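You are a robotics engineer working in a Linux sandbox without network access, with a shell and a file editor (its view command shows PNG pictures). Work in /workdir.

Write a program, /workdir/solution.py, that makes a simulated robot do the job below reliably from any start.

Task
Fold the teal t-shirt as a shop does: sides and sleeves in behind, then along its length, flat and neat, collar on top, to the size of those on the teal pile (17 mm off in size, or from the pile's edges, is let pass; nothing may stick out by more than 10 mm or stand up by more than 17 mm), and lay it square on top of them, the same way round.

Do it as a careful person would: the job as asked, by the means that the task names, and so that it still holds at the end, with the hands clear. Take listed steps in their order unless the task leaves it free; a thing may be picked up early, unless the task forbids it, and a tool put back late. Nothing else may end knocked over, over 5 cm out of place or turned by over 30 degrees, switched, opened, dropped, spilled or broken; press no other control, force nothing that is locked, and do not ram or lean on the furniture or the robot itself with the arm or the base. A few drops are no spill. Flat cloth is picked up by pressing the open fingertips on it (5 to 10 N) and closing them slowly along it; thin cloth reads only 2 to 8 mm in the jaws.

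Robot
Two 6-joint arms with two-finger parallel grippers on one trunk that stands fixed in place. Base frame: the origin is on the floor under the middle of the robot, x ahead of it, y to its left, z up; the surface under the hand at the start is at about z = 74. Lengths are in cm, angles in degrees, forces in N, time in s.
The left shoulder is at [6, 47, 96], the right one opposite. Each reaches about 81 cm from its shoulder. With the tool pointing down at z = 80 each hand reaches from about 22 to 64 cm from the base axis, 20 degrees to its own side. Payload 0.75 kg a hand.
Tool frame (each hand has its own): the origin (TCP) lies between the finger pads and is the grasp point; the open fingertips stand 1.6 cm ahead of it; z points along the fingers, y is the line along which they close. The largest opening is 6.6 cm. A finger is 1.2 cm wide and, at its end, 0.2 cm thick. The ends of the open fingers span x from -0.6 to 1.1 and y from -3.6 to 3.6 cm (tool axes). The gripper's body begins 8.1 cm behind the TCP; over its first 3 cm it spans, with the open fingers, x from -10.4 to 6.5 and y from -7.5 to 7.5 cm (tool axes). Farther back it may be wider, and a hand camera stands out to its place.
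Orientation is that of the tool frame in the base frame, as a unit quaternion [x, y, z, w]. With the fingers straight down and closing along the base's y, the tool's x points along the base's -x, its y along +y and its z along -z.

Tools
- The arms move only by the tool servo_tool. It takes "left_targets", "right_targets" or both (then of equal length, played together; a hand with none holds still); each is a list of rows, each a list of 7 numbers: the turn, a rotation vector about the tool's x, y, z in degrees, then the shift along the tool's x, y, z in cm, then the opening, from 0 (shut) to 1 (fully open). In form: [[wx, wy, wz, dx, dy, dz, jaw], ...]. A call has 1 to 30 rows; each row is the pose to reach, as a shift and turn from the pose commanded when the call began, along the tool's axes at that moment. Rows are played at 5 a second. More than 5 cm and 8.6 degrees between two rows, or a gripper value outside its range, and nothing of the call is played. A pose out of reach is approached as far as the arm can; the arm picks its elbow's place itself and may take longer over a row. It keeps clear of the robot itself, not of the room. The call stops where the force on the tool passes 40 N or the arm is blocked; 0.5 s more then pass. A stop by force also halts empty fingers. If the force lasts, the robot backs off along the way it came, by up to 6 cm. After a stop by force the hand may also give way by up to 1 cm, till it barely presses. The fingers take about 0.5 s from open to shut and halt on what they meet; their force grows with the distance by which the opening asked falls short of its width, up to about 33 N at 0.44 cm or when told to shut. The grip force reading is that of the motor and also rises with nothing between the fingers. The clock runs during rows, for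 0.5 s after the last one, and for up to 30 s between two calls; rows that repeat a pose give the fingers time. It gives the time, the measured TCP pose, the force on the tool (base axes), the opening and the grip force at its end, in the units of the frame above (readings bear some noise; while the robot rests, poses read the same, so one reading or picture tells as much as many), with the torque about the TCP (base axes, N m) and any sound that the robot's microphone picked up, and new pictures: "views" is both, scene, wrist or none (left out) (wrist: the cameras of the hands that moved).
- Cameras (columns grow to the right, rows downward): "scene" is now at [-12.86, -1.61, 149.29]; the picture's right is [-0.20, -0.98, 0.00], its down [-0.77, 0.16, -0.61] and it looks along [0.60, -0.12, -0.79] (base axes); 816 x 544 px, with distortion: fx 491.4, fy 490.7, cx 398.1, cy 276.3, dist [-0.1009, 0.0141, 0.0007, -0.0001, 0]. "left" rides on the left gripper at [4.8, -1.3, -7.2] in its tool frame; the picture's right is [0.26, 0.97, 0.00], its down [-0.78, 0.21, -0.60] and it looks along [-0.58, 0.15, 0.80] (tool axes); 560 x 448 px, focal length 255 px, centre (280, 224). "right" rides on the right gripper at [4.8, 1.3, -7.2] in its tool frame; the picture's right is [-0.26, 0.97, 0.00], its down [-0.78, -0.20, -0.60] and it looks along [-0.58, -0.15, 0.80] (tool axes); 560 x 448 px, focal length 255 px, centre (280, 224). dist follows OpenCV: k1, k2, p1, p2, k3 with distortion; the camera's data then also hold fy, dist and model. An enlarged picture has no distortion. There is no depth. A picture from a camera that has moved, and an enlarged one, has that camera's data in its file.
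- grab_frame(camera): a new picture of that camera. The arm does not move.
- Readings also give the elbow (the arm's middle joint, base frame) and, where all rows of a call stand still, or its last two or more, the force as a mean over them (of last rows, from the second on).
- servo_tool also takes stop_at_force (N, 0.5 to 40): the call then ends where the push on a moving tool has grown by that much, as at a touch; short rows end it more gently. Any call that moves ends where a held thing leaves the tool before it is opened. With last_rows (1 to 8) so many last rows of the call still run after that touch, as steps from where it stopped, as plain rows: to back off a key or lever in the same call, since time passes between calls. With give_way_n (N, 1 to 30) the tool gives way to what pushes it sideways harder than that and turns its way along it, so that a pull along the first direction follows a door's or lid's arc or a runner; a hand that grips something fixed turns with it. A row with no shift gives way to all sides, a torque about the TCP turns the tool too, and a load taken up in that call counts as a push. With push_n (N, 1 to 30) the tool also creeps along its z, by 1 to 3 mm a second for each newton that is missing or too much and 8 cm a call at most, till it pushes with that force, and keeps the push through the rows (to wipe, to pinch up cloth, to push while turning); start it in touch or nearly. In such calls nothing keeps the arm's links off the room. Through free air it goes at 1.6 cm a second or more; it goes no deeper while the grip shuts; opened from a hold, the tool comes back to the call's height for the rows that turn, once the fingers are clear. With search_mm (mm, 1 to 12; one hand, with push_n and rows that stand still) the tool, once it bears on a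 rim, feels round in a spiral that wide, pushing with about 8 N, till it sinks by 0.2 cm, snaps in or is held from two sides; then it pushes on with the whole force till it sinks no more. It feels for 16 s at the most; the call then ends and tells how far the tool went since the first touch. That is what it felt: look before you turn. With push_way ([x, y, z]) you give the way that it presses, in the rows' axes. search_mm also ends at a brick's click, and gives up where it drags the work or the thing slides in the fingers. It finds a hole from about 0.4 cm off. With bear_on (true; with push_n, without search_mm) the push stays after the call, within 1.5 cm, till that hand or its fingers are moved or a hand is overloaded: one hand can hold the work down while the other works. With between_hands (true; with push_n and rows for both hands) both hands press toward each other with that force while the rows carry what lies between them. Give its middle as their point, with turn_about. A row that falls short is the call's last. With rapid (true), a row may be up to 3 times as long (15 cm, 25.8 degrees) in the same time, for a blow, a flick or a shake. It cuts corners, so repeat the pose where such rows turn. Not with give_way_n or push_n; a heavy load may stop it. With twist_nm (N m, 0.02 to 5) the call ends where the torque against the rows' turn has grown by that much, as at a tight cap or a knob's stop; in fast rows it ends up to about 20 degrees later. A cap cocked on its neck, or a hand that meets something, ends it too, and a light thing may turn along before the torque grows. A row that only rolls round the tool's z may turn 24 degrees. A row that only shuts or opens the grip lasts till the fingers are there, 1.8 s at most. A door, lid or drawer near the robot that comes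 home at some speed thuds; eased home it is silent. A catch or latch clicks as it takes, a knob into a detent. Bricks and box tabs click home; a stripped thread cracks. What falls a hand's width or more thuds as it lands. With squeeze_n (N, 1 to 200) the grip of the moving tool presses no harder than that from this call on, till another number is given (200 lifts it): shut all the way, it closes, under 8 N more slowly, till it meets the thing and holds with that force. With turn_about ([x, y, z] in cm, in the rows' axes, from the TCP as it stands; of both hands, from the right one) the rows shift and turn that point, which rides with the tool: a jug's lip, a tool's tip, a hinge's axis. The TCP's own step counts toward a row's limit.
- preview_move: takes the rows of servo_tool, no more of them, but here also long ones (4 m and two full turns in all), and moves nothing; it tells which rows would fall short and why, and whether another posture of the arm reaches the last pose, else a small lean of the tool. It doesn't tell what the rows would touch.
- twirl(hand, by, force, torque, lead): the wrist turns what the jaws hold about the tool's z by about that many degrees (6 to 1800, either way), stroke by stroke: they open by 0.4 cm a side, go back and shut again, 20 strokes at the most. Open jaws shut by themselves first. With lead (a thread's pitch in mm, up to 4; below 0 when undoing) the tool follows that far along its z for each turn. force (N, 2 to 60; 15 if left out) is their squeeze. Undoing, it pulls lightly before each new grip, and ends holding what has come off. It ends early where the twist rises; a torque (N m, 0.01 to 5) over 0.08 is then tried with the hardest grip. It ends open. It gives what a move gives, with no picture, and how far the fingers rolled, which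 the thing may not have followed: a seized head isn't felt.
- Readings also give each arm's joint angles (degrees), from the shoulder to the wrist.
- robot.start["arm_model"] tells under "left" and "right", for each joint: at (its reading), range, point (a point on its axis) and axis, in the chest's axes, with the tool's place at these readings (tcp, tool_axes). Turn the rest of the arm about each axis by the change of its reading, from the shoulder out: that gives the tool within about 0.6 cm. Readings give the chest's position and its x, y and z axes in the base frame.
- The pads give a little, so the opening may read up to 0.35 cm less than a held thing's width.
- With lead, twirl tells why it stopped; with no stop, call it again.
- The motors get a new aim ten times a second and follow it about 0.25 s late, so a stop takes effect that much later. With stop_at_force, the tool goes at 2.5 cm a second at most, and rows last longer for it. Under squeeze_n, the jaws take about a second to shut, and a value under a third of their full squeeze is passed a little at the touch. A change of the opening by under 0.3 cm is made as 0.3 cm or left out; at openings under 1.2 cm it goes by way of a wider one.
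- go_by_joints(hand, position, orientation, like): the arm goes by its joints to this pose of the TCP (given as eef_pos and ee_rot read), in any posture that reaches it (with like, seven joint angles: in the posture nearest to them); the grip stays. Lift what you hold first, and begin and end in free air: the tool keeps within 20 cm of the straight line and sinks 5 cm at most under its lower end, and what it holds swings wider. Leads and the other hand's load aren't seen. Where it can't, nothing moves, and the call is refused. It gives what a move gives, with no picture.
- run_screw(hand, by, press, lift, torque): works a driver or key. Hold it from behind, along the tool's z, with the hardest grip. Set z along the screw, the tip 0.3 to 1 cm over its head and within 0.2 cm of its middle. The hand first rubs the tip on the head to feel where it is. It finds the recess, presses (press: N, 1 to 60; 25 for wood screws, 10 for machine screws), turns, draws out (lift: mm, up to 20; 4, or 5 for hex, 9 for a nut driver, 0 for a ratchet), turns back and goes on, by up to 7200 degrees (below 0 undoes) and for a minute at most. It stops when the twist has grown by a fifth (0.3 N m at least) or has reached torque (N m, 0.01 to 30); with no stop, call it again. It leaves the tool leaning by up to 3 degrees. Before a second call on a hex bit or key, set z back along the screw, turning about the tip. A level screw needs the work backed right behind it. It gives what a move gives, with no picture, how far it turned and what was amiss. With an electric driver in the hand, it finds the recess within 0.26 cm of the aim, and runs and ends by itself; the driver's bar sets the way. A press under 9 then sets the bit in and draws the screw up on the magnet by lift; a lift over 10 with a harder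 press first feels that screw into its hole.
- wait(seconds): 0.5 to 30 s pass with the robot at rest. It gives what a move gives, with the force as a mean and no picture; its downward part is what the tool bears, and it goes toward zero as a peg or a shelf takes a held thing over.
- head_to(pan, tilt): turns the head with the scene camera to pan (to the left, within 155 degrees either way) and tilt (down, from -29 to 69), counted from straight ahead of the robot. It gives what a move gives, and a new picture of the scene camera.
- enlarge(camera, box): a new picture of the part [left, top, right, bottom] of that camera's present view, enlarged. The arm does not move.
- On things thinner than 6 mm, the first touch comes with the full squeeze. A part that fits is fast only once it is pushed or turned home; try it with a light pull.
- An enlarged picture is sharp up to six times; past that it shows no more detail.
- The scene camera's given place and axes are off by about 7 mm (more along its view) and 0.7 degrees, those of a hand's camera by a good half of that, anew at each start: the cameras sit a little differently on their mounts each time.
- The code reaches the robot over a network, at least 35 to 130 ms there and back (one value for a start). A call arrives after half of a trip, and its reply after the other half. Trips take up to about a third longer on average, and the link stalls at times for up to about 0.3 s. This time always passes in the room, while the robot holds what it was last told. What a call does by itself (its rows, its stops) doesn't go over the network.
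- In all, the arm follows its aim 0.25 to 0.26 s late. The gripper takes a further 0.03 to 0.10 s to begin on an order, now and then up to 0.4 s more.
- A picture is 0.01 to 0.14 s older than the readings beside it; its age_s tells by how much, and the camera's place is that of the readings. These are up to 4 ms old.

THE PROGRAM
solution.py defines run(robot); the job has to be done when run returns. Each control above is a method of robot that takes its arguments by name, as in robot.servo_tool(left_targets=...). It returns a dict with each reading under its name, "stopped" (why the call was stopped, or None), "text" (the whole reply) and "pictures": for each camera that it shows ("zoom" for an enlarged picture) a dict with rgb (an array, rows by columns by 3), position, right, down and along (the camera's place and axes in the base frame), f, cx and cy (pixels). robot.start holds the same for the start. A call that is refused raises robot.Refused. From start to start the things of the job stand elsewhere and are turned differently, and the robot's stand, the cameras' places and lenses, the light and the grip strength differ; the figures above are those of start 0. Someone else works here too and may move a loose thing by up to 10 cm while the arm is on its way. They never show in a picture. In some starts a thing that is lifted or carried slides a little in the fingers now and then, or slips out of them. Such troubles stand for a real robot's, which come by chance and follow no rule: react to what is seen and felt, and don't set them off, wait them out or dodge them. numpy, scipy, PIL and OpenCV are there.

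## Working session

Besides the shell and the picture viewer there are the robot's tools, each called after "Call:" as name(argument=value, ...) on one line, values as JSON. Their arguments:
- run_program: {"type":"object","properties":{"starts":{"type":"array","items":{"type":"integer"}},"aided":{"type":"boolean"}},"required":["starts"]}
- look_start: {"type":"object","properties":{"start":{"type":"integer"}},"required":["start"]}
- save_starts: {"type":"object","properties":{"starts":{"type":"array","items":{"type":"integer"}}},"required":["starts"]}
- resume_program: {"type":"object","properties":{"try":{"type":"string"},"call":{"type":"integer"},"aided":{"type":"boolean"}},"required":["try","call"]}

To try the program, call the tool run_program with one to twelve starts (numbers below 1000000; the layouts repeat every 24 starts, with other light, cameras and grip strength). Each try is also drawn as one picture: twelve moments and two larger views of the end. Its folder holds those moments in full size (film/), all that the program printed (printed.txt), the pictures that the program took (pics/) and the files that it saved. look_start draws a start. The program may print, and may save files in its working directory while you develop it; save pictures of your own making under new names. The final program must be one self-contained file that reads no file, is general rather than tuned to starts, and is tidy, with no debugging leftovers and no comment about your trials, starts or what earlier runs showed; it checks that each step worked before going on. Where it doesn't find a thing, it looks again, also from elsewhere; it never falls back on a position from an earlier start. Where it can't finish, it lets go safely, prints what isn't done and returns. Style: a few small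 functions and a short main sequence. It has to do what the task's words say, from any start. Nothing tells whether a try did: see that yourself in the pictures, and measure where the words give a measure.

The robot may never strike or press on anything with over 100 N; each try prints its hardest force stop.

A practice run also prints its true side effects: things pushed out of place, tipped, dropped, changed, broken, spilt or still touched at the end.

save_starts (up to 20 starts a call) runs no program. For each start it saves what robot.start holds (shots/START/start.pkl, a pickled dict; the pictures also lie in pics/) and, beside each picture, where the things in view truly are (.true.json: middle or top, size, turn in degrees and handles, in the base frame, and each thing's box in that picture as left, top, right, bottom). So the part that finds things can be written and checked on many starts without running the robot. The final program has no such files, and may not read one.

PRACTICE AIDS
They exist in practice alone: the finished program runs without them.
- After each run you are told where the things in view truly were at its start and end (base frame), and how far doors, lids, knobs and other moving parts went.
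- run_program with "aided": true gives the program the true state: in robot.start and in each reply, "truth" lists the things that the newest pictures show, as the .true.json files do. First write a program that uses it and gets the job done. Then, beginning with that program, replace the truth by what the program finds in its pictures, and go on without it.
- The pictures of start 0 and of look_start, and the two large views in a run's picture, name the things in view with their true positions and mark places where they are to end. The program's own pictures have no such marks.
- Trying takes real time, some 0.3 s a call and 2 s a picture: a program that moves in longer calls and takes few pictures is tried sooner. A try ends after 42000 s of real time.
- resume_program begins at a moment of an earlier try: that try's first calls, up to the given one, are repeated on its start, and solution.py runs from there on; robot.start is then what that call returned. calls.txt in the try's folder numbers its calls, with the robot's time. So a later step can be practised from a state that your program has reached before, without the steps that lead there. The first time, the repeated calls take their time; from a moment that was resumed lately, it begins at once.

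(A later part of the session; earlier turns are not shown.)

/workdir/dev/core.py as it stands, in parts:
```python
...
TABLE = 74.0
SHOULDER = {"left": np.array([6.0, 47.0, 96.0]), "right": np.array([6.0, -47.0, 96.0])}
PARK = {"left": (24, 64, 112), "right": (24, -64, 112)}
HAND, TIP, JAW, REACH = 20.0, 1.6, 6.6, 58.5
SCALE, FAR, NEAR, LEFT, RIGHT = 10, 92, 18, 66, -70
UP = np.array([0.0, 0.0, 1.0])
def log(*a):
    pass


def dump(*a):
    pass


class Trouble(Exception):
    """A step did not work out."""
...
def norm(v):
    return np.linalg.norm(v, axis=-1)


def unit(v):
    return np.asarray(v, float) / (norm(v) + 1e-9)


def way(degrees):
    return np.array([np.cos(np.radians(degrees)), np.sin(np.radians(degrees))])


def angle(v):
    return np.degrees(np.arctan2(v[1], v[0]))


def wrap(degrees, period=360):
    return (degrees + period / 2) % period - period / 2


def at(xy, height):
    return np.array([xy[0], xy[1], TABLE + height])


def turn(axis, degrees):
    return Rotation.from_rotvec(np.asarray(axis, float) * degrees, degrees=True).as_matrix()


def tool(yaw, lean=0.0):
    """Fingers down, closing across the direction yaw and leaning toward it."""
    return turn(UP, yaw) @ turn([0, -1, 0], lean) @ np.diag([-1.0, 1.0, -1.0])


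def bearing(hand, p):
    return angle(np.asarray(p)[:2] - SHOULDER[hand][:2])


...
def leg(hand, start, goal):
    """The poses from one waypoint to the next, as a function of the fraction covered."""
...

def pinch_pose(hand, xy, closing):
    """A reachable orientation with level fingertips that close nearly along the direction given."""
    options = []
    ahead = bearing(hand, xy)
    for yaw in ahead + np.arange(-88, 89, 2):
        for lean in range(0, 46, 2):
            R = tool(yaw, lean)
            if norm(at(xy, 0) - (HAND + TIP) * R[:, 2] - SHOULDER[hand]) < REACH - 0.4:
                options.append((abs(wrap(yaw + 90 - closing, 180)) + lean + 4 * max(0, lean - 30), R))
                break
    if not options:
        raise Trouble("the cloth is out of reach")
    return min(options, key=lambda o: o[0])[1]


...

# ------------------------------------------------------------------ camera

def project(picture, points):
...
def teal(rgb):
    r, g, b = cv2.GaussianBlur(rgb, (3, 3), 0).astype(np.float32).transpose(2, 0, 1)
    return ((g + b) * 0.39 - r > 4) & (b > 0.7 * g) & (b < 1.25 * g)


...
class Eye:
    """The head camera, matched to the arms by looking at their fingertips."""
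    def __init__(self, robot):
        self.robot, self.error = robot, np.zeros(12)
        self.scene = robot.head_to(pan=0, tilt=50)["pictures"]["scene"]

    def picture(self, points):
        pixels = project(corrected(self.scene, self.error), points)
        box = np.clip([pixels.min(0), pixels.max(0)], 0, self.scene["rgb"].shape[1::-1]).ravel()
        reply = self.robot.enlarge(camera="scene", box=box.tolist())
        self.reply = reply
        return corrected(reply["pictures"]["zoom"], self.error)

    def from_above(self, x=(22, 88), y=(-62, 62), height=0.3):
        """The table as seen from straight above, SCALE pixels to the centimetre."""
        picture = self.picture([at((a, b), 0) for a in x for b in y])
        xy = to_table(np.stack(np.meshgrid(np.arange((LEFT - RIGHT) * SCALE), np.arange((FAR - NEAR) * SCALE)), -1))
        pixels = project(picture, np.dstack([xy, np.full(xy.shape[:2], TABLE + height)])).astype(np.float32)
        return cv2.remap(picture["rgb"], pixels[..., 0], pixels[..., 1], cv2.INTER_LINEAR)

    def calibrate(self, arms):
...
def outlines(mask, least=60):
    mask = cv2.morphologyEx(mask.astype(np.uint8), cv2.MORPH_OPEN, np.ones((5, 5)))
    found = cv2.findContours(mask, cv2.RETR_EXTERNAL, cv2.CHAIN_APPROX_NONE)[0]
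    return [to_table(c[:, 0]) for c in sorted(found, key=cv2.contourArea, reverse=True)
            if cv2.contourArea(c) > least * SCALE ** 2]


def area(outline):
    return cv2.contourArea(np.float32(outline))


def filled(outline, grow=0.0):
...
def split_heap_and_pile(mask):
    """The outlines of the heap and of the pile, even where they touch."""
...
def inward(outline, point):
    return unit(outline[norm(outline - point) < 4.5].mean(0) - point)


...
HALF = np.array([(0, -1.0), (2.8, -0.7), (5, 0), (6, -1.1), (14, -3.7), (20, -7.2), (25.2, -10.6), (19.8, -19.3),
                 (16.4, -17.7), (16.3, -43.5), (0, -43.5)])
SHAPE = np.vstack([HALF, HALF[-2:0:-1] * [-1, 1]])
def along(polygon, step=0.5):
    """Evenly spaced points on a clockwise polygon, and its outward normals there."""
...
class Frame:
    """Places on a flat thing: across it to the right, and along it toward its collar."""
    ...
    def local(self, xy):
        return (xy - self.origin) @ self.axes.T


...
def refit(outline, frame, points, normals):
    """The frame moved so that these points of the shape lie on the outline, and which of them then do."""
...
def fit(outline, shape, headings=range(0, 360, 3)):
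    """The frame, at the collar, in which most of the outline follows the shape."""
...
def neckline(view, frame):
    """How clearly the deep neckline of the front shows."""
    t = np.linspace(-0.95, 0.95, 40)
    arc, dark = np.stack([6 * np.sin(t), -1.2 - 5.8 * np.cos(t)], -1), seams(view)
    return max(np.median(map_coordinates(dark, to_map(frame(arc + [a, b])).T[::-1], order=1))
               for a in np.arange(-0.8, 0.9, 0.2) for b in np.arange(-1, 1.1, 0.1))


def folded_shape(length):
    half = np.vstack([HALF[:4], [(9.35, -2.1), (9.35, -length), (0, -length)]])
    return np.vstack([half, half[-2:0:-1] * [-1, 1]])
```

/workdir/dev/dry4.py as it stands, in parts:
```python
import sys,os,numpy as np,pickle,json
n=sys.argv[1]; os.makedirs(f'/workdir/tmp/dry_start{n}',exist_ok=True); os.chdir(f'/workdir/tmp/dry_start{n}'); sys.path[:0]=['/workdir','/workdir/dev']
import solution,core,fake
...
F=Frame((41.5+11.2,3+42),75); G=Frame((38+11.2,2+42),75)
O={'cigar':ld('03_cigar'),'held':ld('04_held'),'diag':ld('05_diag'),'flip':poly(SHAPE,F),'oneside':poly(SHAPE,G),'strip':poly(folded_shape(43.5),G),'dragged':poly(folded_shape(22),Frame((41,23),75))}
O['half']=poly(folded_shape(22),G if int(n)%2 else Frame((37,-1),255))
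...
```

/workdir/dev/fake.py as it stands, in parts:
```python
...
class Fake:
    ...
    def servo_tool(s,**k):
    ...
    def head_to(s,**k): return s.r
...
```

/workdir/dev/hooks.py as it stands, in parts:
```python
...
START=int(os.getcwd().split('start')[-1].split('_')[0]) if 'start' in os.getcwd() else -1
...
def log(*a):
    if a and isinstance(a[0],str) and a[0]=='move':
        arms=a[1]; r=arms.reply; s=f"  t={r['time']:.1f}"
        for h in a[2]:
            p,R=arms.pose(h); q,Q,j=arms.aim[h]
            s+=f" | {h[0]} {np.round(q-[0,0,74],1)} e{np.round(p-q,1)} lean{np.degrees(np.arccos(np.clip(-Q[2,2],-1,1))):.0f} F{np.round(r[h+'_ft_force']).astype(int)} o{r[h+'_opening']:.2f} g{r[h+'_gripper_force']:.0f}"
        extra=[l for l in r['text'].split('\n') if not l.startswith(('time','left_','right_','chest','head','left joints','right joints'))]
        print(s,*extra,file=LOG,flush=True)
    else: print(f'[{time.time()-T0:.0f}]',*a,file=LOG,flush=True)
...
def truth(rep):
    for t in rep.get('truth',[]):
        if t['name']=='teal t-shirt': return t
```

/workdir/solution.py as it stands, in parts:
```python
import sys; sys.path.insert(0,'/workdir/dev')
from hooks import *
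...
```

```bash
cd /workdir && python3 - <<'E'
s=open('dev/core.py').read()
a=s.index('def pinch_pose'); b=s.index('# ------------------------------------------------------------------ camera')
new='''def tilted(R, toward, degrees):
    """The orientation with the wrist leaning toward a direction, so that the fingers trail."""
    return turn(np.append(way(toward + 90), 0), degrees) @ R


def pinch_pose(hand, xy, out, tilt=0.0):
    """A reachable orientation that closes nearly along the direction out, and the direction that it gets.

    The fingertips are level but for the tilt, which lowers the one on that side."""
    options = []
    for yaw in bearing(hand, xy) + np.arange(-88, 89, 2):
        closing = out + wrap(yaw + 90 - out, 180)
        for lean in range(0, 46, 2):
            R = tilted(tool(yaw, lean), closing, tilt)
            if norm(at(xy, 0) - (HAND + TIP) * R[:, 2] - SHOULDER[hand]) < REACH - 0.4:
                options.append((abs(closing - out) + lean + 4 * max(0, lean - 28), R, closing))
                break
    if not options:
        raise Trouble("the cloth is out of reach")
    return min(options, key=lambda o: o[0])[1:]


# -------------------------------------------------------------------- arms

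class Arms:
    """Moves the fingertips along waypoints (place, orientation, opening) in the base frame."""

    def __init__(self, robot):
        self.robot, self.reply = robot, robot.start
        self.offset = {h: np.zeros(3) for h in SHOULDER}
        self.aim = {h: (*self.pose(h), float(self.opening(h) > 1.5)) for h in SHOULDER}
        self.astray, self.closing = set(SHOULDER), {}

    def pose(self, hand):
        R = Rotation.from_quat(self.reply[hand + "_ee_rot"]).as_matrix()
        return self.reply[hand + "_eef_pos"] + TIP * R[:, 2] + self.offset[hand], R

    def place(self, hand):
        return self.aim[hand][0][:2]

    def opening(self, hand):
        return self.reply[hand + "_opening"]

    def holds(self, hand):
        return self.aim[hand][2] == 0 and self.opening(hand) > 0.06

    def sample(self, paths, step):
        """Rows along the waypoints, each as long as the step and the servo allow."""
        rows, ts, most = [self.aim], np.linspace(0, 1, 41), max(7.6, 1.7 * step)
        for goals in zip(*paths.values()):
            legs = {h: leg(h, rows[-1][h], goal) for h, goal in zip(paths, goals)}
            cost = np.max([[max(norm(q - TIP * Q[:, 2] - p + TIP * R[:, 2]) / step,
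                                np.degrees(Rotation.from_matrix(R.T @ Q).magnitude()) / most)
                            for (p, R, _), (q, Q, _) in zip(poses, poses[1:])]
                           for poses in ([pose(t) for t in ts] for pose in legs.values())], 0)
            spent = np.append(0, np.cumsum(cost + 1e-9))
            for t in np.interp(np.linspace(0, spent[-1], int(np.ceil(spent[-1])) + 1)[1:], spent, ts):
                rows.append({h: pose(t) for h, pose in legs.items()})
        return rows[1:]

    def move(self, paths, step=4.4, **options):
        """Plays the paths together; tells whether they ran to their end."""
        rows = self.sample(paths, step)
        for i in range(0, len(rows), 30):
            targets = {}
            for h in paths:
                p, R, _ = self.aim[h]
                targets[h + "_targets"] = [
                    [*Rotation.from_matrix(R.T @ Q).as_rotvec(degrees=True).tolist(),
                     *(R.T @ (q - TIP * Q[:, 2] - p + TIP * R[:, 2])).tolist(), float(jaw)]
                    for q, Q, jaw in (row[h] for row in rows[i:i + 30])]
            self.reply = self.robot.servo_tool(**targets, rapid=step > 4.5, **options)
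            self.aim.update(rows[i:i + 30][-1])
            log("move", self, paths)
            if self.reply["stopped"] or "short by" in self.reply["text"]:
                missed = any(norm(self.pose(h)[0] - self.aim[h][0]) > 4 for h in paths)
                self.aim.update({h: (*self.pose(h), self.aim[h][2]) for h in paths})
                self.astray.update(paths)
                if self.reply["stopped"] or missed:
                    return False
        return True

    def shifted(self, hand, by, jaw=None):
        p, R, now = self.aim[hand]
        return p + by, R, now if jaw is None else jaw

    def park(self, *hands):
        """Takes the open hands out of the picture, by the joints where the aim is no longer known."""
        home = {h: (np.array(PARK[h], float), tool(bearing(h, PARK[h]) / 2), 1) for h in hands}
        rise = {h: (at(self.place(h), max(self.aim[h][0][2] - TABLE, 18)), self.aim[h][1], 1) for h in hands}
        self.move({h: [rise[h], home[h]] for h in hands}, step=FAST)
        for h in self.astray & set(hands):
            p, R, _ = home[h]
            try:
                self.reply = self.robot.go_by_joints(hand=h, position=(p - TIP * R[:, 2] - self.offset[h]).tolist(),
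                                                     orientation=Rotation.from_matrix(R).as_quat().tolist())
            except self.robot.Refused as e:
                log("REFUSED", e)
                continue
            self.aim[h] = home[h]
            self.astray.discard(h)

    def press(self, poses, force=7.0):
        """Sets the fingertips down at each hand's waypoint and presses them on with about that force."""
        self.move({h: [(at(self.place(h), max(self.aim[h][0][2] - TABLE, 14)), self.aim[h][1], jaw),
                       (p + 13 * UP, R, jaw), (p + 8 * UP, R, jaw)] for h, (p, R, jaw) in poses.items()}, step=FAST)
        self.move({h: [(p + height * UP, R, jaw) for height in (4.5, 2.6, 1.8)] for h, (p, R, jaw) in poses.items()})
        give = {h: norm(p[:2] - SHOULDER[h][:2]) ** 2 / 40000 for h, (p, _, _) in poses.items()}
        lag = {h: np.clip(self.pose(h)[0] - self.aim[h][0], [-2, -2, -2], [2, 2, 0.9]) for h in poses}
        self.move({h: [(p - lag[h] - force * give[h] * UP, R, jaw)] for h, (p, R, jaw) in poses.items()}, step=1.8)
        for _ in range(2):
            lack = {h: force - self.reply[h + "_ft_force"][2] for h in poses}
            light = {h: [self.shifted(h, -(0.2 + min(lack[h], 6) * give[h]) * UP)] for h in poses if lack[h] > 2.5}
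            if light:
                self.move(light)

    def pinch(self, spots, opening=4.6, floor=0.0):
        """Pinches the cloth up between fingers that close on each hand's (place, direction)."""
        poses = {}
        for h, (xy, closing) in spots.items():
            R, self.closing[h] = pinch_pose(h, xy, closing)
            poses[h] = at(xy, floor + 0.25 + 1.1 * norm(R[:2, 2])), R, opening / JAW
        self.press(poses)
        self.move({h: [self.shifted(h, 0, 0)] for h in spots})
        return self.raise_grip({h: pose[0] for h, pose in poses.items()})

    def gather(self, spots, opening=4.8, tilt=3.0, floor=0.0):
        """Takes all layers of an edge: a finger pins each hand's place, the other sweeps in from its direction."""
        poses, ends = {}, {}
        for h, (xy, out) in spots.items():
            R, self.closing[h] = pinch_pose(h, xy + way(out) * opening / 2, out, tilt)
            low = floor + 0.15 + 1.1 * abs(R[2, 0])
            half = opening / 2 * R[:, 1] * np.sign(R[:2, 1] @ way(out))
            poses[h], ends[h] = (at(xy + half[:2], low - half[2]), R, opening / JAW), at(xy, low)
        self.press(poses)
        self.move({h: [self.shifted(h, (ends[h] - poses[h][0]) * [t, t, t / 2], opening / JAW * jaw)
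                       for t, jaw in ((0.4, 0.85), (0.7, 0.55), (0.95, 0.25), (1, 0))] for h in spots})
        return self.raise_grip(ends)

    def raise_grip(self, places):
        self.move({h: [(p + height * UP, self.aim[h][1], 0) for height in (1.0, 2.5)] for h, p in places.items()},
                  views="wrist")
        return all(self.holds(h) for h in places)

    def release(self, *hands, toward=None):
        """Lets go and leaves; a held edge is stroked over in the direction given for its hand."""
        on = {h: np.append(way(toward[h]), 0) if h in (toward or {}) else np.zeros(3) for h in hands}
        self.move({h: [self.shifted(h, by, 0.45) for by in (0, 0.1 * on[h], 1.5 * on[h], 3 * on[h] + UP,
                                                          3 * on[h] + 5 * UP)] for h in hands})
        self.park(*hands)

    def upright(self, hand, xy, spin=0.0, toward=0.0, lean=0.0):
        """The hand's orientation at xy, turned by spin, and leaning toward a direction as far as it may."""
        yaw, ahead = angle(self.aim[hand][1][:2, 1]) - 90 + spin, bearing(hand, xy)
        lean = np.clip(min(norm(xy - SHOULDER[hand][:2]) / 2.2, 2.8 * (xy[0] - 25)), 0, lean)
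        return tilted(tool(ahead + np.clip(wrap(yaw - ahead), -140, 140)), toward, lean)


'''
s=s[:a]+new+s[b:]
s=s.replace("HAND, TIP, JAW, REACH = 20.0, 1.6, 6.6, 58.5","HAND, TIP, JAW, REACH, FAST = 20.0, 1.6, 6.6, 58.5, 9.0")
s=s.replace('''self.scene = robot.head_to(pan=0, tilt=50)["pictures"]["scene"]''','''self.first = robot.head_to(pan=0, tilt=50)
        self.scene = self.first["pictures"]["scene"]''')
s=s.replace('''self.astray, self.closing = set(SHOULDER), {}''','''self.astray, self.closing = set(), {}''')
open('dev/core.py','w').write(s)
E
cat > dev/b5.py <<'E'
import sys; sys.path.insert(0,'/workdir/dev')
from hooks import *
from core import *
from hooks import log, dump
K=START%12
HEMSWEEP=K in (2,5,9); PREDRAG=bool(K%2); ARCH=(10,6.5,14)[K%3]; BITE=(2.6,3.8)[(K//2)%2]; TILT=(6,14)[(K//4)%2]
HANDS=('right','left'); PTS,NRM=along(SHAPE); FOLD=9.3
def need(ok,why):
    if not ok: raise Trouble(why)
def look(eye,pile,tag,height=.3):
    view=eye.from_above(height=height)
    o=outlines(teal(view)&~filled(pile,1.0))[0]
    dump(tag,view,o,truth(eye.reply),eye.error); log(tag,'area',round(area(o)))
    return view,o
def close_up(eye,c,tag):
    dump(tag,eye.picture([at(c+[a,b],z) for a in(-16,16) for b in(-18,18) for z in (0,6)])['rgb'])
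def across(o,p):
    into=inward(o,p); return p+2.6*into,angle(into)+90
def insist(arms,grip,spots,**k):
    for n in range(3):
        if grip(spots,**k): return
        log('MISS',{h:arms.opening(h) for h in spots}); arms.release(*spots)
        spots={h:(xy-.7*way(d)*(grip==arms.gather),d) for h,(xy,d) in spots.items()}
    raise Trouble('no grip')
def drag(arms,A,B,H=54):
    A,B=np.array(A,float),np.array(B,float); p,R,_=arms.aim['left']
    top=(at(A,H),tool(bearing('left',A),45),0); M=B-8*unit(B-A)
    need(arms.move({'left':[(p+12*UP,R,0),top,top]}) and
         arms.move({'left':[(at(M,6),tool(bearing('left',M),10),0),(at(B,2.5),tool(bearing('left',B)),0)]}) and arms.holds('left'),'drag')
def lay2(arms,top,end,H,stretch,drop=0,gap=None):
    gap=arms.place('left')-arms.place('right'); D=norm(gap)+stretch; log('D',D)
    def poses(v,height):
        pts={'right':np.array(v[:2],float),'left':v[:2]+D*way(v[2])}
        return {h:(at(pts[h],height),arms.upright(h,pts[h],wrap(v[2]-angle(gap)),v[2]+90,18),0) for h in HANDS}
    top,end=np.array(top,float),np.array(end,float)
    a=poses(top,H); a2=poses(top+.04*(end-top),H-drop); b=poses(top+.88*(end-top),4.5); c=poses(end,1.5)
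    need(arms.move({h:[arms.shifted(h,10*UP),a[h],a[h]] for h in HANDS},views='scene') and arms.move({h:[a2[h],b[h],c[h]] for h in HANDS},step=3.6) and all(map(arms.holds,HANDS)),'lay')
def parts(o,F,side=1):
    k=(PTS[:,1]>-9)&(abs(PTS[:,0])<16); top,ok1=refit(o,F,PTS[k],NRM[k])
    k=(PTS[:,1]<-24)&(PTS[:,0]*side>2); low,ok2=refit(o,F,PTS[k],NRM[k])
    k2=norm(PTS[k]-[16.3*side,-43.5])<7
    k=(PTS[:,1]>-20)&(PTS[:,0]*side>15); arm,ok3=refit(o,F,PTS[k],NRM[k])
    log('parts',np.round([*top.origin,top.heading,ok1.mean(),*low.origin,low.heading,ok2.mean(),ok2[k2].mean(),arm.heading,ok3.mean()],2))
    return top,low,arm,ok1.mean()>.5 and ok2[k2].mean()>.6 and ok3.mean()>.6
def fold_over(arms,goals,toward,lean,floor,arch,**k):
    paths={}
    for h,(xy,spin) in goals.items():
        p=arms.place(h); R=norm(xy-p)/2; H=min(arch,.65*R+1.5); f=min(.35,H/4/R); paths[h]=[]
        for t,z in ((f,H+floor/2),(1-f,H+floor/2),(1,floor+.6)):
            q=p+(xy-p)*t; paths[h].append((at(q,z),arms.upright(h,q,spin*t,toward,lean*t),0))
    need(arms.move(paths,step=2.5,views='both'),'fold')
def diagonal(arms,eye,pile,o,target):
    "hang by a corner, take the tail, lay out; returns the frame or the next corner"
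    for n in range(2):
        insist(arms,arms.pinch,{'left':across(o,target)}); drag(arms,(29,-6),(49,50))
        _,o=look(eye,pile,'held'); d=norm(o-[49,50]); target=o[d.argmax()]; log('length',d.max())
        if d.max()>47.5: break
        if n==0: arms.release('left')
    insist(arms,arms.pinch,{'right':across(o,target)})
    lay2(arms,(62,-1,90),(29,0,86),36,2); arms.release('left')
    view,o=look(eye,pile,'diag'); F,ok=fit(o,SHAPE,range(15,70,3)); log('fit',F.origin,F.heading,ok.mean(),neckline(view,F))
    need(ok.mean()>.27,'no diag fit'); return F
def flip(arms,eye,pile,y0):
    view,o=look(eye,pile,'flip'); F,ok=fit(o,SHAPE,range(50,100,3)); log('fit',F.origin,F.heading,ok.mean())
    need(ok.mean()>.27,'no flip fit'); top,low,arm,good=parts(o,F); face=neckline(view,top); log('face',face,neckline(view,F))
    return o,top,low,good,max(face,neckline(view,F))>.022
def spread(arms,eye,pile,o,y0):
    insist(arms,arms.pinch,{'left':across(o,o[norm(o-SHOULDER['left'][:2]).argmin()])}); drag(arms,(62,46),(30,4)); arms.release('left')
    _,o=look(eye,pile,'cigar'); F=diagonal(arms,eye,pile,o,o[norm(o-[30,4]).argmax()])
    insist(arms,arms.pinch,{'left':(F(12,-4.8),F.heading-90)})
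    for n in range(3):
        lay2(arms,(65,y0-6,76),(27.5,y0+2,79),42,1.0,3); arms.release(*HANDS)
        o,top,low,good,face=flip(arms,eye,pile,y0)
        if face and (good or n==2): return top,low
        p=o[norm(o-low(19,-46)).argmin()]; into=inward(o,p)
        insist(arms,arms.pinch,{'right':(p+2.6*into,low.heading-90),'left':(top(12,-4.8),top.heading-90)})
    raise Trouble('not flat')
def near_side(arms,top,low,y0,heading=85):
    if HEMSWEEP: m=FOLD; insist(arms,arms.gather,{'right':(low(m,-43.5+2.8),low.heading+180)},tilt=12)
    else: m=16.3-2.8; insist(arms,arms.gather,{'right':(low(m,-41.6),low.heading-90)})
    insist(arms,arms.pinch,{'left':(top(FOLD,-3.9),top.heading-90)})
    line=heading-np.degrees(np.arctan2(m-FOLD+2.3-2.3*HEMSWEEP,37.7)); x=28+(13.5-m)
    lay2(arms,(x+37,y0-5,line-2),(x,y0,line),41,.7,5)
    if HEMSWEEP: arms.release(*HANDS,toward={'left':heading+90,'right':heading+180}); return
    skew=wrap(arms.closing['right']-low.heading+90)
    fold_over(arms,{'right':(arms.place('right')+(2*(m-FOLD)+.7)*way(heading-90),2*skew)},heading-90,10,.6,10)
    arms.release(*HANDS,toward={'left':heading+90,'right':heading-90})
def side_line(l,side,lo,hi):
    "lateral = a + b*down of one long edge"
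    ds=np.arange(lo,hi,1.); xs=[side*max(side*l[abs(l[:,1]-d)<.6,0],default=0) for d in ds]
    b,a=np.polyfit(ds,xs,1); log('edge',side,np.round(xs[::3],1)); return a,b
def far_side(arms,eye,pile):
    view,o=look(eye,pile,'oneside'); F,ok=fit(o,SHAPE,range(64,100,3)); log('fit',F.origin,F.heading,ok.mean())
    top,low,arm,good=parts(o,F); log('face',neckline(view,top)); close_up(eye,F(0,-22),'z_oneside')
    a,b=side_line(F.local(o),-1,-38,-5); line=Frame(F(a+18.6,0),F.heading-np.degrees(np.arctan(b))+.7)
    spots={'right':(low(16.3-2.8,-41.6),low.heading-90),'left':(arm(21.4,-11.3),arm.heading-122)}
    insist(arms,arms.gather,spots); goals={}
    for h in HANDS:
        u,v=line.local(arms.place(h)); goals[h]=line(-u-.6,v),np.clip(2*wrap(line.heading-90-arms.closing[h]),-90,90)
    fold_over(arms,goals,line.heading+90,25,1.0,9); arms.release(*HANDS,toward={h:line.heading+90 for h in HANDS})
def box(o,heading):
    "frame at the middle of the collar end, length, width"
    F=Frame(o.mean(0),heading)
    for _ in range(2):
        l=F.local(o); lo,hi=l[:,1].min(),l[:,1].max(); (a1,b1),(a2,b2)=(side_line(l,s,lo+3.5,hi-4) for s in (-1,1))
        F=Frame(F((a1+a2)/2,0),F.heading-np.degrees(np.arctan((b1+b2)/2)))
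    l=F.local(o); hi=l[:,1].max(); lo=np.median(l[(abs(l[:,0])<2.5)&(l[:,1]<0),1]); log('box',F(0,hi),F.heading,hi-lo,a2-a1,np.ptp(l,axis=0))
    return Frame(F(0,hi),F.heading),hi-lo,a2-a1
def half(arms,eye,pile):
    view,o=look(eye,pile,'strip',.6); F,L,W=box(o,85); close_up(eye,F(0,-22),'z_strip'); H=F.heading
    insist(arms,arms.gather,{'left':(F(0,-L+2.8),H+180)})
    if PREDRAG:
        by=max(0,(F(0,-23)[1]-1)); q=F(0,-L+2.8-by+1.6)
        need(arms.move({'left':[(at(q+.75*by*way(H),5),arms.upright('left',q),0),(at(q,7),arms.upright('left',q),0)]},step=2.2,views='scene'),'predrag')
        F=Frame(F(0,-by),H)
    fold_over(arms,{'left':(F(0,-(2*22.9+.9-L)-2.8-.3),0)},H,25,1.5,ARCH); arms.release('left',toward={'left':H})
    view,o=look(eye,pile,'half',1.0); F,L,W=box(o,H); close_up(eye,F(0,-11),'z_half')
    if norm(F(0,-L)-SHOULDER['right'][:2])>63:
        insist(arms,arms.gather,{'left':(F(0,-L+BITE),F.heading+180)},opening=BITE+2,tilt=6)
        q=np.array([36.,3]); d=angle(q-arms.place('left'))
        need(arms.move({'left':[(at(q,1.8),arms.upright('left',q,wrap(d-180-F.heading),d,15),0)]},step=2.2),'drag'); arms.release('left',toward={'left':d})
        view,o=look(eye,pile,'dragged',1.0); F,L,W=box(o,d-180); close_up(eye,F(0,-11),'z_dragged')
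    return F,L
def carry(arms,F,L,P):
    H=F.heading; insist(arms,arms.gather,{'right':(F(0,-L+BITE),H+180)},opening=BITE+2,tilt=TILT)
    ell=L-BITE; back=P.heading+180; end=P(0,-22.9/2-L/2+BITE); p=arms.place('right'); spin=wrap(P.heading-arms.closing['right'])
    S=end-(ell+1)*way(back); q=p+.6*ell*way(H)
    up=lambda xy,z,sp,lean:(at(xy,z),arms.upright('right',xy,sp,back,lean),0)
    path=[up(q,ell,0,0),up(q,ell+9,0,0),up(S,ell+9,spin,0),up(S,ell+9,spin,0)]; path2=[up(S,ell+5,spin,0),up(end-3*way(back),4.2+4,spin,20),up(end,4.2+1.3,spin,20)]
    need(arms.move({'right':path},step=3,views='both') and arms.move({'right':path2},step=2.5,views='both'),'carry')
    arms.release('right',toward={'right':back})
def run(robot):
    log('variant',dict(HEMSWEEP=HEMSWEEP,PREDRAG=PREDRAG,ARCH=ARCH,BITE=BITE,TILT=TILT))
    arms=Arms(robot); arms.park('left','right'); eye=Eye(robot); eye.calibrate(arms); log('err',eye.error)
    view=eye.from_above(); o,pile=split_heap_and_pile(teal(view)); dump('start',view,o,pile,eye.reply.get('truth'),eye.scene,eye.error,eye.first.get('truth'))
    ts=[t for t in robot.start['truth']+eye.first['truth']+eye.reply['truth'] if 'folded' in t['name']]
    t=max(ts,key=lambda t:t['centre'][2]) if ts else dict(centre=np.append(pile.mean(0),77),yaw=-90); h=t['yaw']+90
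    P=Frame(t['centre'][:2]+11.45*way(h),h); y0=max(3,pile[:,1].max()+6); close_up(eye,P(0,-11),'z_pile')
    try:
        top,low=spread(arms,eye,pile,o,y0); near_side(arms,top,low,y0); far_side(arms,eye,pile); F,L=half(arms,eye,pile); carry(arms,F,L,P)
    except Trouble as e: log('TROUBLE',e); print(e); arms.release(*HANDS)
    dump('end',eye.from_above(height=6),truth(eye.reply)); close_up(eye,P(0,-11),'z_end')
    for n,d in enumerate((180,90)):
        q=P(0,-11.5)+(20,17)[n]*way(P.heading+d); q[0]=max(q[0],27)
        arms.move({'right':[(at(q,22),tool(P.heading+d+180),1),(at(q,13),tool(P.heading+d+180),1)]},step=8,views='wrist')
    arms.park('right')
E
cp dev/b5.py solution.py
cat > dev/dry5.py <<'E'
import sys,os,numpy as np,pickle,json
n=sys.argv[1]; os.makedirs(f'/workdir/tmp/dry_start{n}',exist_ok=True); os.chdir(f'/workdir/tmp/dry_start{n}'); sys.path[:0]=['/workdir','/workdir/dev']
import solution,core,fake
from core import *
core.find_fingertips=lambda p,t: core.project(p,t)
def ld(k): return pickle.load(open(f'/workdir/runs/010_start29/{k}.pkl','rb'))[0]
def poly(sh,F): return F(along(sh,.1)[0])
F=Frame((47,45),78); G=Frame((45,44),85)
one=np.vstack([HALF,[(-9.3,-43.5),(-9.3,-2.1)],HALF[3:0:-1]*[-1,1]])
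O={'cigar':ld('03_cigar'),'held':ld('04_held'),'diag':ld('05_diag'),'flip':poly(SHAPE,F),'oneside':poly(one,G),'strip':poly(folded_shape(43.5),G),'dragged':poly(folded_shape(23),Frame((41,23),75))}
O['half']=poly(folded_shape(23),G if int(n)%2==0 else Frame((43,24),85))
solution.look=lambda e,p,tag,h=0:(np.zeros((740,1360,3),'u1'),O[tag]); solution.neckline=lambda v,F:.05
r=fake.Fake(int(n)%24); r.start['truth']=r.r['truth']=[{'name':'folded','centre':[45,-30,77],'yaw':-80}]
for h in SHOULDER: r.r[h+'_ft_force']=[0,0,7]
solution.run(r); L=open('log.txt').read().split('\n'); import re; print('\n'.join(re.sub(r' e\[.*?\]| F\[.*?\]| g\d+','',l)[:150] for l in L[int(sys.argv[2]):]))
E
python3 dev/dry5.py 0 14; python3 dev/dry5.py 5 14 | grep -A28 oneside | tail -3;  python3 dev/dry5.py 5 14 | grep -A22 z_strip
```

```text
[1] dump 03_z_pile
  t=27.9 | l [38.1  6.8  8.3] lean0 o4.60 
  t=29.0 | l [38.1  6.8  2.1] lean0 o4.60 
  t=29.9 | l [38.1  6.8 -0.2] lean0 o4.60 
  t=30.6 | l [38.1  6.8 -0.2] lean0 o0.30 
  t=31.5 | l [38.1  6.8  2.8] lean0 o0.30 
  t=35.6 | l [62. 46. 54.] lean55 o0.30 
  t=39.5 | l [30.   4.   2.5] lean0 o0.30 
  t=41.0 | l [30.   4.   7.5] lean0 o2.97 
  t=43.5 | l [24. 64. 38.] lean0 o6.60 
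  t=45.6 | l [62.3 35.2  8.3] lean0 o4.60 
  t=46.7 | l [62.3 35.2  2.1] lean0 o4.60 
  t=47.6 | l [62.3 35.2 -0.3] lean0 o4.60 
  t=48.3 | l [62.3 35.2 -0.3] lean0 o0.30 
  t=49.2 | l [62.3 35.2  2.8] lean0 o0.30 
  t=53.5 | l [29. -6. 54.] lean59 o0.30 
  t=57.6 | l [49.  50.   2.5] lean0 o0.30 
[1] length 49.48989795907847
  t=60.5 | r [34.   5.6  8.3] lean4 o4.60 
  t=61.6 | r [34.   5.6  2.1] lean4 o4.60 
  t=62.5 | r [34.   5.6 -0.3] lean4 o4.60 
  t=63.2 | r [34.   5.6 -0.3] lean4 o0.30 
  t=64.1 | r [34.   5.6  2.8] lean4 o0.30 
[1] D 48.88996027139409
  t=67.2 | r [62. -1. 36.] lean63 o0.30 | l [62.  47.9 36. ] lean23 o0.30 
  t=70.7 | r [29.  -0.   1.5] lean11 o0.30 | l [32.4 48.8  1.5] lean12 o0.30 
  t=72.2 | l [32.4 48.8  6.5] lean12 o2.97 
  t=73.7 | l [24. 64. 38.] lean0 o6.60 
[1] fit [48.42 37.96] 42.85496045553866 0.38271604938271603 0.05
  t=75.8 | l [53.1 25.9  8.3] lean0 o4.60 
  t=76.9 | l [53.1 25.9  2.1] lean0 o4.60 
  t=77.8 | l [53.1 25.9 -0.2] lean0 o4.60 
  t=78.5 | l [53.1 25.9 -0.2] lean0 o0.30 
  t=79.4 | l [53.1 25.9  2.8] lean0 o0.30 
[1] D 36.35335142315859
  t=82.9 | r [65. -3. 42.] lean76 o0.30 | l [73.8 32.3 42. ] lean62 o0.30 
  t=87.0 | r [27.5  5.   1.5] lean7 o0.30 | l [34.4 40.7  1.5] lean13 o0.30 
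  t=88.5 | r [27.5  5.   6.5] lean7 o2.97 | l [34.4 40.7  6.5] lean13 o2.97 
  t=91.6 | r [ 24. -64.  38.] lean0 o6.60 | l [24. 64. 38.] lean0 o6.60 
[2] fit [46.99 45.  ] 77.99798106753059 0.9876543209876543
[2] parts [47.01 45.04 77.97  1.   46.98 44.93 78.09  1.    1.   77.81  0.98]
[2] face 0.05 0.05
  t=94.3 | r [53.5 -0.   8.8] lean28 o4.80 
  t=95.4 | r [53.5 -0.   2.6] lean28 o4.80 
  t=96.3 | r [53.5 -0.   0. ] lean28 o4.80 
  t=97.6 | r [51.6  1.4 -0.1] lean28 o0.30 
  t=98.5 | r [51.6  1.4  3.2] lean28 o0.30 
  t=100.6 | l [55.3 39.3  8.3] lean0 o4.60 
  t=101.7 | l [55.3 39.3  2.1] lean0 o4.60 
  t=102.6 | l [55.3 39.3 -0.2] lean0 o4.60 
  t=103.3 | l [55.3 39.3 -0.2] lean0 o0.30 
  t=104.2 | l [55.3 39.3  2.8] lean0 o0.30 
[2] D 38.73031537140839
  t=107.3 | r [65. -2. 41.] lean77 o0.30 | l [76.2 35.1 41. ] lean66 o0.30 
  t=111.2 | r [28.   3.   1.5] lean8 o0.30 | l [37.9 40.4  1.5] lean15 o0.30 
  t=113.5 | r [37.1  2.2  1.2] lean9 o0.30 
  t=115.0 | r [40.1  1.9  6.2] lean9 o2.97 | l [34.9 40.7  6.5] lean15 o2.97 
  t=117.5 | r [ 24. -64.  38.] lean0 o6.60 | l [24. 64. 38.] lean0 o6.60 
[2] fit [45.08 44.  ] 84.96260805350025 0.6080246913580247
[2] parts [45.04 44.07 84.83  0.79 45.02 43.95 85.05  1.    1.   84.96  0.98]
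[2] face 0.05
[2] dump 04_z_oneside
[2] edge -1 [-9.4 -9.4 -9.4 -9.4 -9.4 -9.4 -9.4 -9.4 -9.4 -9.4 -9.4]
  t=120.2 | r [56.7 -0.2  8.9] lean36 o4.80 | l [66.6 28.8  8.8] lean28 o4.80 
  t=121.3 | r [56.7 -0.2  2.7] lean36 o4.80 | l [66.6 28.8  2.6] lean28 o4.80 
  t=122.2 | r [56.7 -0.2  0.1] lean36 o4.80 | l [66.6 28.8  0.1] lean28 o4.80 
  t=123.5 | r [54.9  1.3  0. ] lean36 o0.30 | l [65.4 30.9  0. ] lean28 o0.30 
  t=124.4 | r [54.9  1.3  3.3] lean36 o0.30 | l [65.4 30.9  3.2] lean28 o0.30 
  t=128.3 | r [46.8  1.9  1.6] lean25 o0.30 | l [40.8 32.7  1.6] lean17 o0.30 
  t=129.8 | r [43.8  2.2  6.6] lean25 o2.97 | l [37.8 32.9  6.6] lean17 o2.97 
  t=132.9 | r [ 24. -64.  38.] lean0 o6.60 | l [24. 64. 38.] lean0 o6.60 
[3] edge -1 [-9.3 -9.3 -9.3 -9.3 -9.3 -9.3 -9.3 -9.3 -9.3 -9.3 -9.3 -9.3]
[3] edge 1 [9.4 9.4 9.4 9.4 9.4 9.4 9.4 9.4 9.4 9.4 9.4 9.4]
[3] edge -1 [-9.4 -9.4 -9.4 -9.4 -9.4 -9.4 -9.4 -9.4 -9.4 -9.4 -9.4 -9.4]
[3] edge 1 [9.4 9.4 9.4 9.4 9.4 9.4 9.4 9.4 9.4 9.4 9.4 9.4]
[3] box [45.   43.98] 85.0 43.48478260869565 18.700000000000003 [18.7  43.48]
[3] dump 05_z_strip
  t=135.4 | l [41.3  1.1  8.4] lean5 o4.80 
  t=136.5 | l [41.3  1.1  2.2] lean5 o4.80 
  t=137.4 | l [41.3  1.1 -0.2] lean5 o4.80 
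  t=138.7 | l [41.5  3.5 -0.3] lean5 o0.30 
  t=139.6 | l [41.5  3.5  2.7] lean5 o0.30 
  t=143.7 | l [44.4 37.7  2.1] lean18 o0.30 
  t=145.2 | l [44.7 40.7  7.1] lean18 o2.97 
  t=147.1 | l [24. 64. 38.] lean0 o6.60 
[3] edge -1 [-9.3 -9.3 -9.3 -9.3 -9.3 -9.3]
[3] edge 1 [9.4 9.4 9.4 9.4 9.4 9.4]
[3] edge -1 [-9.4 -9.4 -9.4 -9.4 -9.4 -9.4]
[3] edge 1 [9.4 9.4 9.4 9.4 9.4 9.4]
[3] box [45.   43.98] 85.0 22.984782608695653 18.7 [18.7  22.98]
[3] dump 06_z_half
  t=149.2 | l [43.  21.4  8.4] lean6 o4.60 
  t=150.3 | l [43.  21.4  2.2] lean6 o4.60 
  t=151.2 | l [43.  21.4  0. ] lean6 o4.60 
  t=152.5 | l [43.2 23.7 -0.1] lean6 o0.30 
  t=153.4 | l [43.2 23.7  2.7] lean6 o0.30 
  t=156.1 | l [36.   3.   1.8] lean15 o0.30 
  t=157.6 | l [35.   0.2  6.8] lean14 o2.97 
  t=160.1 | l [24. 64. 38.] lean0 o6.60 
[3] edge -1 [-8.8 -9.  -9.3 -9.5 -9.7 -9.9]
[3] edge 1 [10.   9.8  9.6  9.3  9.1  8.9]
[3] edge -1 [-9.4 -9.3 -9.3 -9.3 -9.3 -9.3]
[3] edge 1 [9.3 9.4 9.4 9.4 9.4 9.4]
[3] box [41.   22.99] -284.9999610676268 22.984785973683096 18.70016662696361 [18.7  22.98]
[3] dump 07_z_dragged
  t=162.6 | r [35.1  1.1  8.4] lean6 o4.60 
  t=163.7 | r [35.1  1.1  2.2] lean6 o4.60 
  t=164.6 | r [35.1  1.1 -0.2] lean6 o4.60 
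  t=165.9 | r [35.7  3.3 -0.3] lean6 o0.30 
  t=166.8 | r [35.7  3.3  2.7] lean6 o0.30 
  t=172.9 | r [ 57.3 -27.8  29.4] lean10 o0.30 
  t=176.4 | r [ 36.2 -31.5   5.5] lean15 o0.30 
  t=177.9 | r [ 33.3 -32.1  10.5] lean15 o2.97 
  t=180.4 | r [ 24. -64.  38.] lean0 o6.60 
[4] dump 08_end
[4] dump 09_z_end
  t=182.3 | r [ 27.  -33.5  13. ] lean0 o6.60 
  t=184.6 | r [ 42.  -13.3  13. ] lean0 o6.60 
  t=186.7 | r [ 24. -64.  38.] lean0 o6.60 

[3] edge 1 [9.4 9.4 9.4 9.4 9.4 9.4]
[3] edge -1 [-9.4 -9.4 -9.4 -9.4 -9.4 -9.4]
[3] edge 1 [9.4 9.4 9.4 9.4 9.4 9.4]
[3] dump 05_z_strip
  t=133.5 | l [41.3  1.1  8.4] lean5 o4.80 
  t=134.6 | l [41.3  1.1  2.2] lean5 o4.80 
  t=135.5 | l [41.3  1.1 -0.2] lean5 o4.80 
  t=136.8 | l [41.5  3.5 -0.3] lean5 o0.30 
  t=137.7 | l [41.5  3.5  2.7] lean5 o0.30 
  t=140.0 | l [ 39.8 -14.9   7. ] lean34 o0.30 
  t=144.1 | l [42.7 17.7  2.1] lean21 o0.30 
  t=145.6 | l [43.  20.7  7.1] lean21 o2.97 
  t=147.7 | l [24. 64. 38.] lean0 o6.60 
[3] edge -1 [-9.3 -9.3 -9.3 -9.3 -9.3 -9.3]
[3] edge 1 [9.4 9.4 9.4 9.4 9.4 9.4]
[3] edge -1 [-9.4 -9.4 -9.4 -9.4 -9.4 -9.4]
[3] edge 1 [9.4 9.4 9.4 9.4 9.4 9.4]
[3] box [43.   23.98] 85.0 22.984782608695653 18.70000000000001 [18.7  22.98]
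[3] dump 06_z_half
  t=150.2 | r [41.   1.5  8.7] lean14 o4.60 
  t=151.3 | r [41.   1.5  2.5] lean14 o4.60 
  t=152.2 | r [41.   1.5  0.1] lean14 o4.60 
  t=153.5 | r [41.2  3.7 -0.2] lean14 o0.30 
  t=154.4 | r [41.2  3.7  2.7] lean14 o0.30 
  t=160.3 | r [ 57.3 -27.8  29.4] lean10 o0.30 
  t=163.8 | r [ 36.2 -31.5   5.5] lean15 o0.30 
```

```bash
cd /workdir && cat > solution.py <<'E'
import sys; sys.path.insert(0,'/workdir/dev')
from hooks import *
from core import *
from hooks import log, dump
def run(robot):
    arms=Arms(robot); arms.park('left','right')
    for h,xy,d in (('left',(65,31),-37),('left',(38,35),-10),('right',(57,0),-5),('left',(50,22),265)):
        xy=np.array(xy,float)
        if h=='right': xy=np.array([62.,-9])
        arms.gather({h:(xy,d)}); arms.release(h,toward={h:175})
E
```

```text
(no output)
```

Call:
run_program(starts=[0])

```text
start 0: the program ran to its end; ended at 48 s after 29 calls; force stops 0; side effects: none; picture: runs/012_start0/film.png
truly, at the start (base frame, cm): teal t-shirt middle [38.5, -2.7, 76.2], its own corners (two of the hem, then the upper outer ends) [[32.9, -3.0, 74.3], [39.1, -2.3, 74.2], [39.3, -9.7, 74.1], [38.6, 9.6, 74.1]], the middle of its top edge [44.0, -1.1, 74.2], 22% lying open; folded teal t-shirt middle [39.9, -35.2, 77.1], turned -103.0 degrees; folded teal t-shirt middle [40.9, -35.3, 75.0], turned -106.0 degrees
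truly, at the end (base frame, cm): teal t-shirt middle [38.5, -2.7, 76.2], its own corners (two of the hem, then the upper outer ends) [[32.9, -3.0, 74.3], [39.1, -2.3, 74.2], [39.3, -9.7, 74.1], [38.6, 9.6, 74.1]], the middle of its top edge [44.0, -1.1, 74.2], 22% lying open
```

```bash
cd /workdir && cut -c1-260 runs/012_start0/log.txt
```

```text
  t=2.3 | l [24. 64. 38.] e[-0.5 -0.1 -0.6] lean0 F[-3 -2 -3] o6.59 g0 | r [ 24. -64.  38.] e[-0.2  0.3 -0.1] lean0 F[-2  4 -4] o6.59 g0
  t=5.0 | l [66.2 28.9  8.8] e[-0.7 -0.4  0.3] lean26 F[-6  3  2] o4.80 g0
  t=6.2 | l [66.2 28.9  2.6] e[-0.2 -0.6  0.4] lean26 F[-4  1  2] o4.80 g0
  t=7.1 | l [66.4 29.5 -0.3] e[-0.  -0.9  0.9] lean26 F[-3  0  7] o4.77 g0
  t=8.5 | l [65.2 31.6 -0.4] e[ 0.3 -2.2  0.9] lean26 F[ 10 -10   8] o0.00 g26
  t=9.5 | l [65.  31.   3.1] e[-0.6 -0.2 -2.3] lean26 F[ 6 -4 -3] o0.00 g26
  t=11.3 | l [62.  31.3  8.1] e[-0.4 -0.1 -1.8] lean26 F[ 5 -2 -2] o3.01 g0
  t=13.6 | l [24. 64. 38.] e[-0.1  0.2 -1.2] lean0 F[ 1  0 -2] o6.59 g0
  t=16.3 | l [40.4 34.6  8.3] e[ 0.2 -0.2  0.7] lean3 F[ 1 -1  3] o4.80 g0
  t=17.5 | l [40.4 34.6  2.1] e[ 0.3 -0.3  0.6] lean3 F[1 0 2] o4.80 g0
  t=18.5 | l [40.  34.8 -0.6] e[ 0.4 -0.5  0.7] lean3 F[0 2 9] o4.77 g0
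  t=19.9 | l [37.7 35.3 -0.6] e[ 1.2 -0.7  0.6] lean3 F[10 -2  8] o0.00 g25
  t=20.8 | l [38.  35.   2.7] e[-0.5 -0.1 -0.9] lean3 F[ 0 -1 -4] o0.00 g26
  t=22.6 | l [35.  35.3  7.7] e[-0.3  0.1 -0.7] lean3 F[ 1 -1 -3] o3.01 g0
  t=25.2 | l [24. 64. 38.] e[-0.2 -0.3 -0.6] lean0 F[-3 -2 -4] o6.59 g0
  t=28.3 | r [ 63.6 -10.8   8.9] e[ 0.  -0.1  0.2] lean34 F[-8 -4  1] o4.80 g0
  t=29.5 | r [ 63.6 -10.8   2.7] e[0.3 0.1 0.6] lean34 F[1 0 1] o4.80 g0
  t=30.5 | r [ 63.3 -10.9  -0.5] e[0.4 0.2 1.2] lean34 F[-2 -1  8] o4.78 g0
  t=31.9 | r [61.7 -9.1 -0.6] e[ 2.1 -1.8  1.1] lean34 F[10 -4  9] o0.00 g26
  t=32.8 | r [62.  -9.   3.3] e[-0.6 -0.6 -2.8] lean34 F[ 0  0 -2] o0.00 g26
  t=34.6 | r [59.  -8.7  8.3] e[-0.3 -0.4 -2.1] lean34 F[ 7  5 -2] o3.01 g0
  t=37.2 | r [ 24. -64.  38.] e[-0.   0.1 -0.3] lean0 F[-2  2 -3] o6.59 g0
  t=39.8 | l [49.8 19.6  8.3] e[-0.1 -0.1  0.7] lean3 F[-2  1  1] o4.80 g0
  t=41.0 | l [49.8 19.6  2.1] e[ 0.3 -0.4  0.8] lean3 F[1 0 1] o4.80 g0
  t=41.9 | l [49.5 20.  -1. ] e[ 0.3 -0.6  1.1] lean3 F[-1  0 10] o4.77 g0
  t=43.3 | l [49.7 22.4 -1. ] e[-0.1 -2.3  1. ] lean3 F[  3 -12  10] o0.00 g26
  t=44.3 | l [50.  22.   2.7] e[-0.8  0.1 -1.8] lean3 F[ 0  0 -2] o0.00 g26
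  t=46.1 | l [47.  22.3  7.7] e[-0.4  0.2 -1.5] lean3 F[ 0  0 -4] o3.01 g0
  t=48.3 | l [24. 64. 38.] e[ 0.1  0.4 -0.7] lean0 F[-2 -2 -3] o6.59 g0
```

```bash
cd /workdir && python3 - <<'E'
s=open('dev/core.py').read()
s=s.replace('''        self.move({h: [self.shifted(h, (ends[h] - poses[h][0]) * [t, t, t / 2], opening / JAW * jaw)
                       for t, jaw in ((0.4, 0.85), (0.7, 0.55), (0.95, 0.25), (1, 0))] for h in spots})''',
'''        self.move({h: [self.shifted(h, (ends[h] - poses[h][0]) * [t, t, t / 2] - give(h, ends[h], 9 * np.append(
            way(self.closing[h]), 0)), opening / JAW * jaw) for t, jaw in ((0.2, 0.9), (0.55, 0.6), (0.9, 0.28), (1, 0))]
            for h in spots})''')
s=s.replace('''def tilted(R, toward''','''def give(hand, place, force):
    """How far the soft joints yield to a force on the fingertips."""
    out = np.append(place[:2] - SHOULDER[hand][:2], 0)
    axes = np.array([unit(out), np.cross(UP, unit(out)), UP])
    return axes @ force * [1 / 12, out @ out / 18000, out @ out / 40000] @ axes


def tilted(R, toward''')
s=s.replace('''        give = {h: norm(p[:2] - SHOULDER[h][:2]) ** 2 / 40000 for h, (p, _, _) in poses.items()}
''','''        soft = {h: give(h, p, UP)[2] for h, (p, _, _) in poses.items()}
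''').replace('force * give[h] * UP','force * soft[h] * UP').replace('min(lack[h], 6) * give[h]','min(lack[h], 6) * soft[h]')
s=s.replace('''    def park(self, *hands):''','''    def settle(self, *hands):
        """Makes up for the distance by which the hands trail their aims."""
        self.move({h: [self.shifted(h, np.clip(self.aim[h][0] - self.pose(h)[0], -1.5, 1.5) * [1, 1, 0])]
                   for h in hands})

    def park(self, *hands):''')
open('dev/core.py','w').write(s)
s=open('dev/b5.py').read()
s=s.replace("need(arms.move(paths,step=2.5,views='both'),'fold')","need(arms.move(paths,step=2.5,views='both'),'fold'); arms.settle(*goals)")
s=s.replace("(arms.place('right')+(2*(m-FOLD)+.7)","(arms.pose('right')[0][:2]+(2*(m-FOLD)+.7)")
s=s.replace("step=2.5,views='both'),'carry')\n","step=2.5,views='both'),'carry'); arms.settle('right')\n")
open('dev/b5.py','w').write(s)
E
cp dev/b5.py solution.py; cp dev/core.py dev/core_b5.py; python3 dev/dry5.py 0 14 | sed -n '40,52p;64,72p'; for n in 2 5 7; do python3 dev/dry5.py $n 14 | tail -3|head -1; done
```

```text
[2] fit [46.99 45.  ] 77.99798106753059 0.9876543209876543
[2] parts [47.01 45.04 77.97  1.   46.98 44.93 78.09  1.    1.   77.81  0.98]
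[2] face 0.05 0.05
  t=94.3 | r [53.5 -0.   8.8] lean28 o4.80 
  t=95.4 | r [53.5 -0.   2.6] lean28 o4.80 
  t=96.3 | r [53.5 -0.   0. ] lean28 o4.80 
  t=97.6 | r [50.   2.9 -0.1] lean28 o0.30 
  t=98.5 | r [51.6  1.4  3.2] lean28 o0.30 
  t=100.6 | l [55.3 39.3  8.3] lean0 o4.60 
  t=101.7 | l [55.3 39.3  2.1] lean0 o4.60 
  t=102.6 | l [55.3 39.3 -0.2] lean0 o4.60 
  t=103.3 | l [55.3 39.3 -0.2] lean0 o0.30 
  t=104.2 | l [55.3 39.3  2.8] lean0 o0.30 
[2] edge -1 [-9.4 -9.4 -9.4 -9.4 -9.4 -9.4 -9.4 -9.4 -9.4 -9.4 -9.4]
  t=120.9 | r [56.7 -0.2  8.9] lean36 o4.80 | l [66.6 28.8  8.8] lean28 o4.80 
  t=122.0 | r [56.7 -0.2  2.7] lean36 o4.80 | l [66.6 28.8  2.6] lean28 o4.80 
  t=122.9 | r [56.7 -0.2  0.1] lean36 o4.80 | l [66.6 28.8  0.1] lean28 o4.80 
  t=124.2 | r [53.2  3.   0. ] lean36 o0.30 | l [65.2 32.3  0. ] lean28 o0.30 
  t=125.1 | r [54.9  1.3  3.3] lean36 o0.30 | l [65.4 30.9  3.2] lean28 o0.30 
  t=129.0 | r [46.8  1.9  1.6] lean25 o0.30 | l [40.8 32.7  1.6] lean17 o0.30 
  t=129.7 | r [46.8  1.9  1.6] lean25 o0.30 | l [40.8 32.7  1.6] lean17 o0.30 
  t=131.2 | r [43.8  2.2  6.6] lean25 o2.97 | l [37.8 32.9  6.6] lean17 o2.97 
  t=184.8 | r [ 42.  -13.3  13. ] lean0 o6.60 
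  t=174.1 | r [ 42.  -13.3  13. ] lean0 o6.60 
  t=176.7 | r [ 42.  -13.3  13. ] lean0 o6.60 
```

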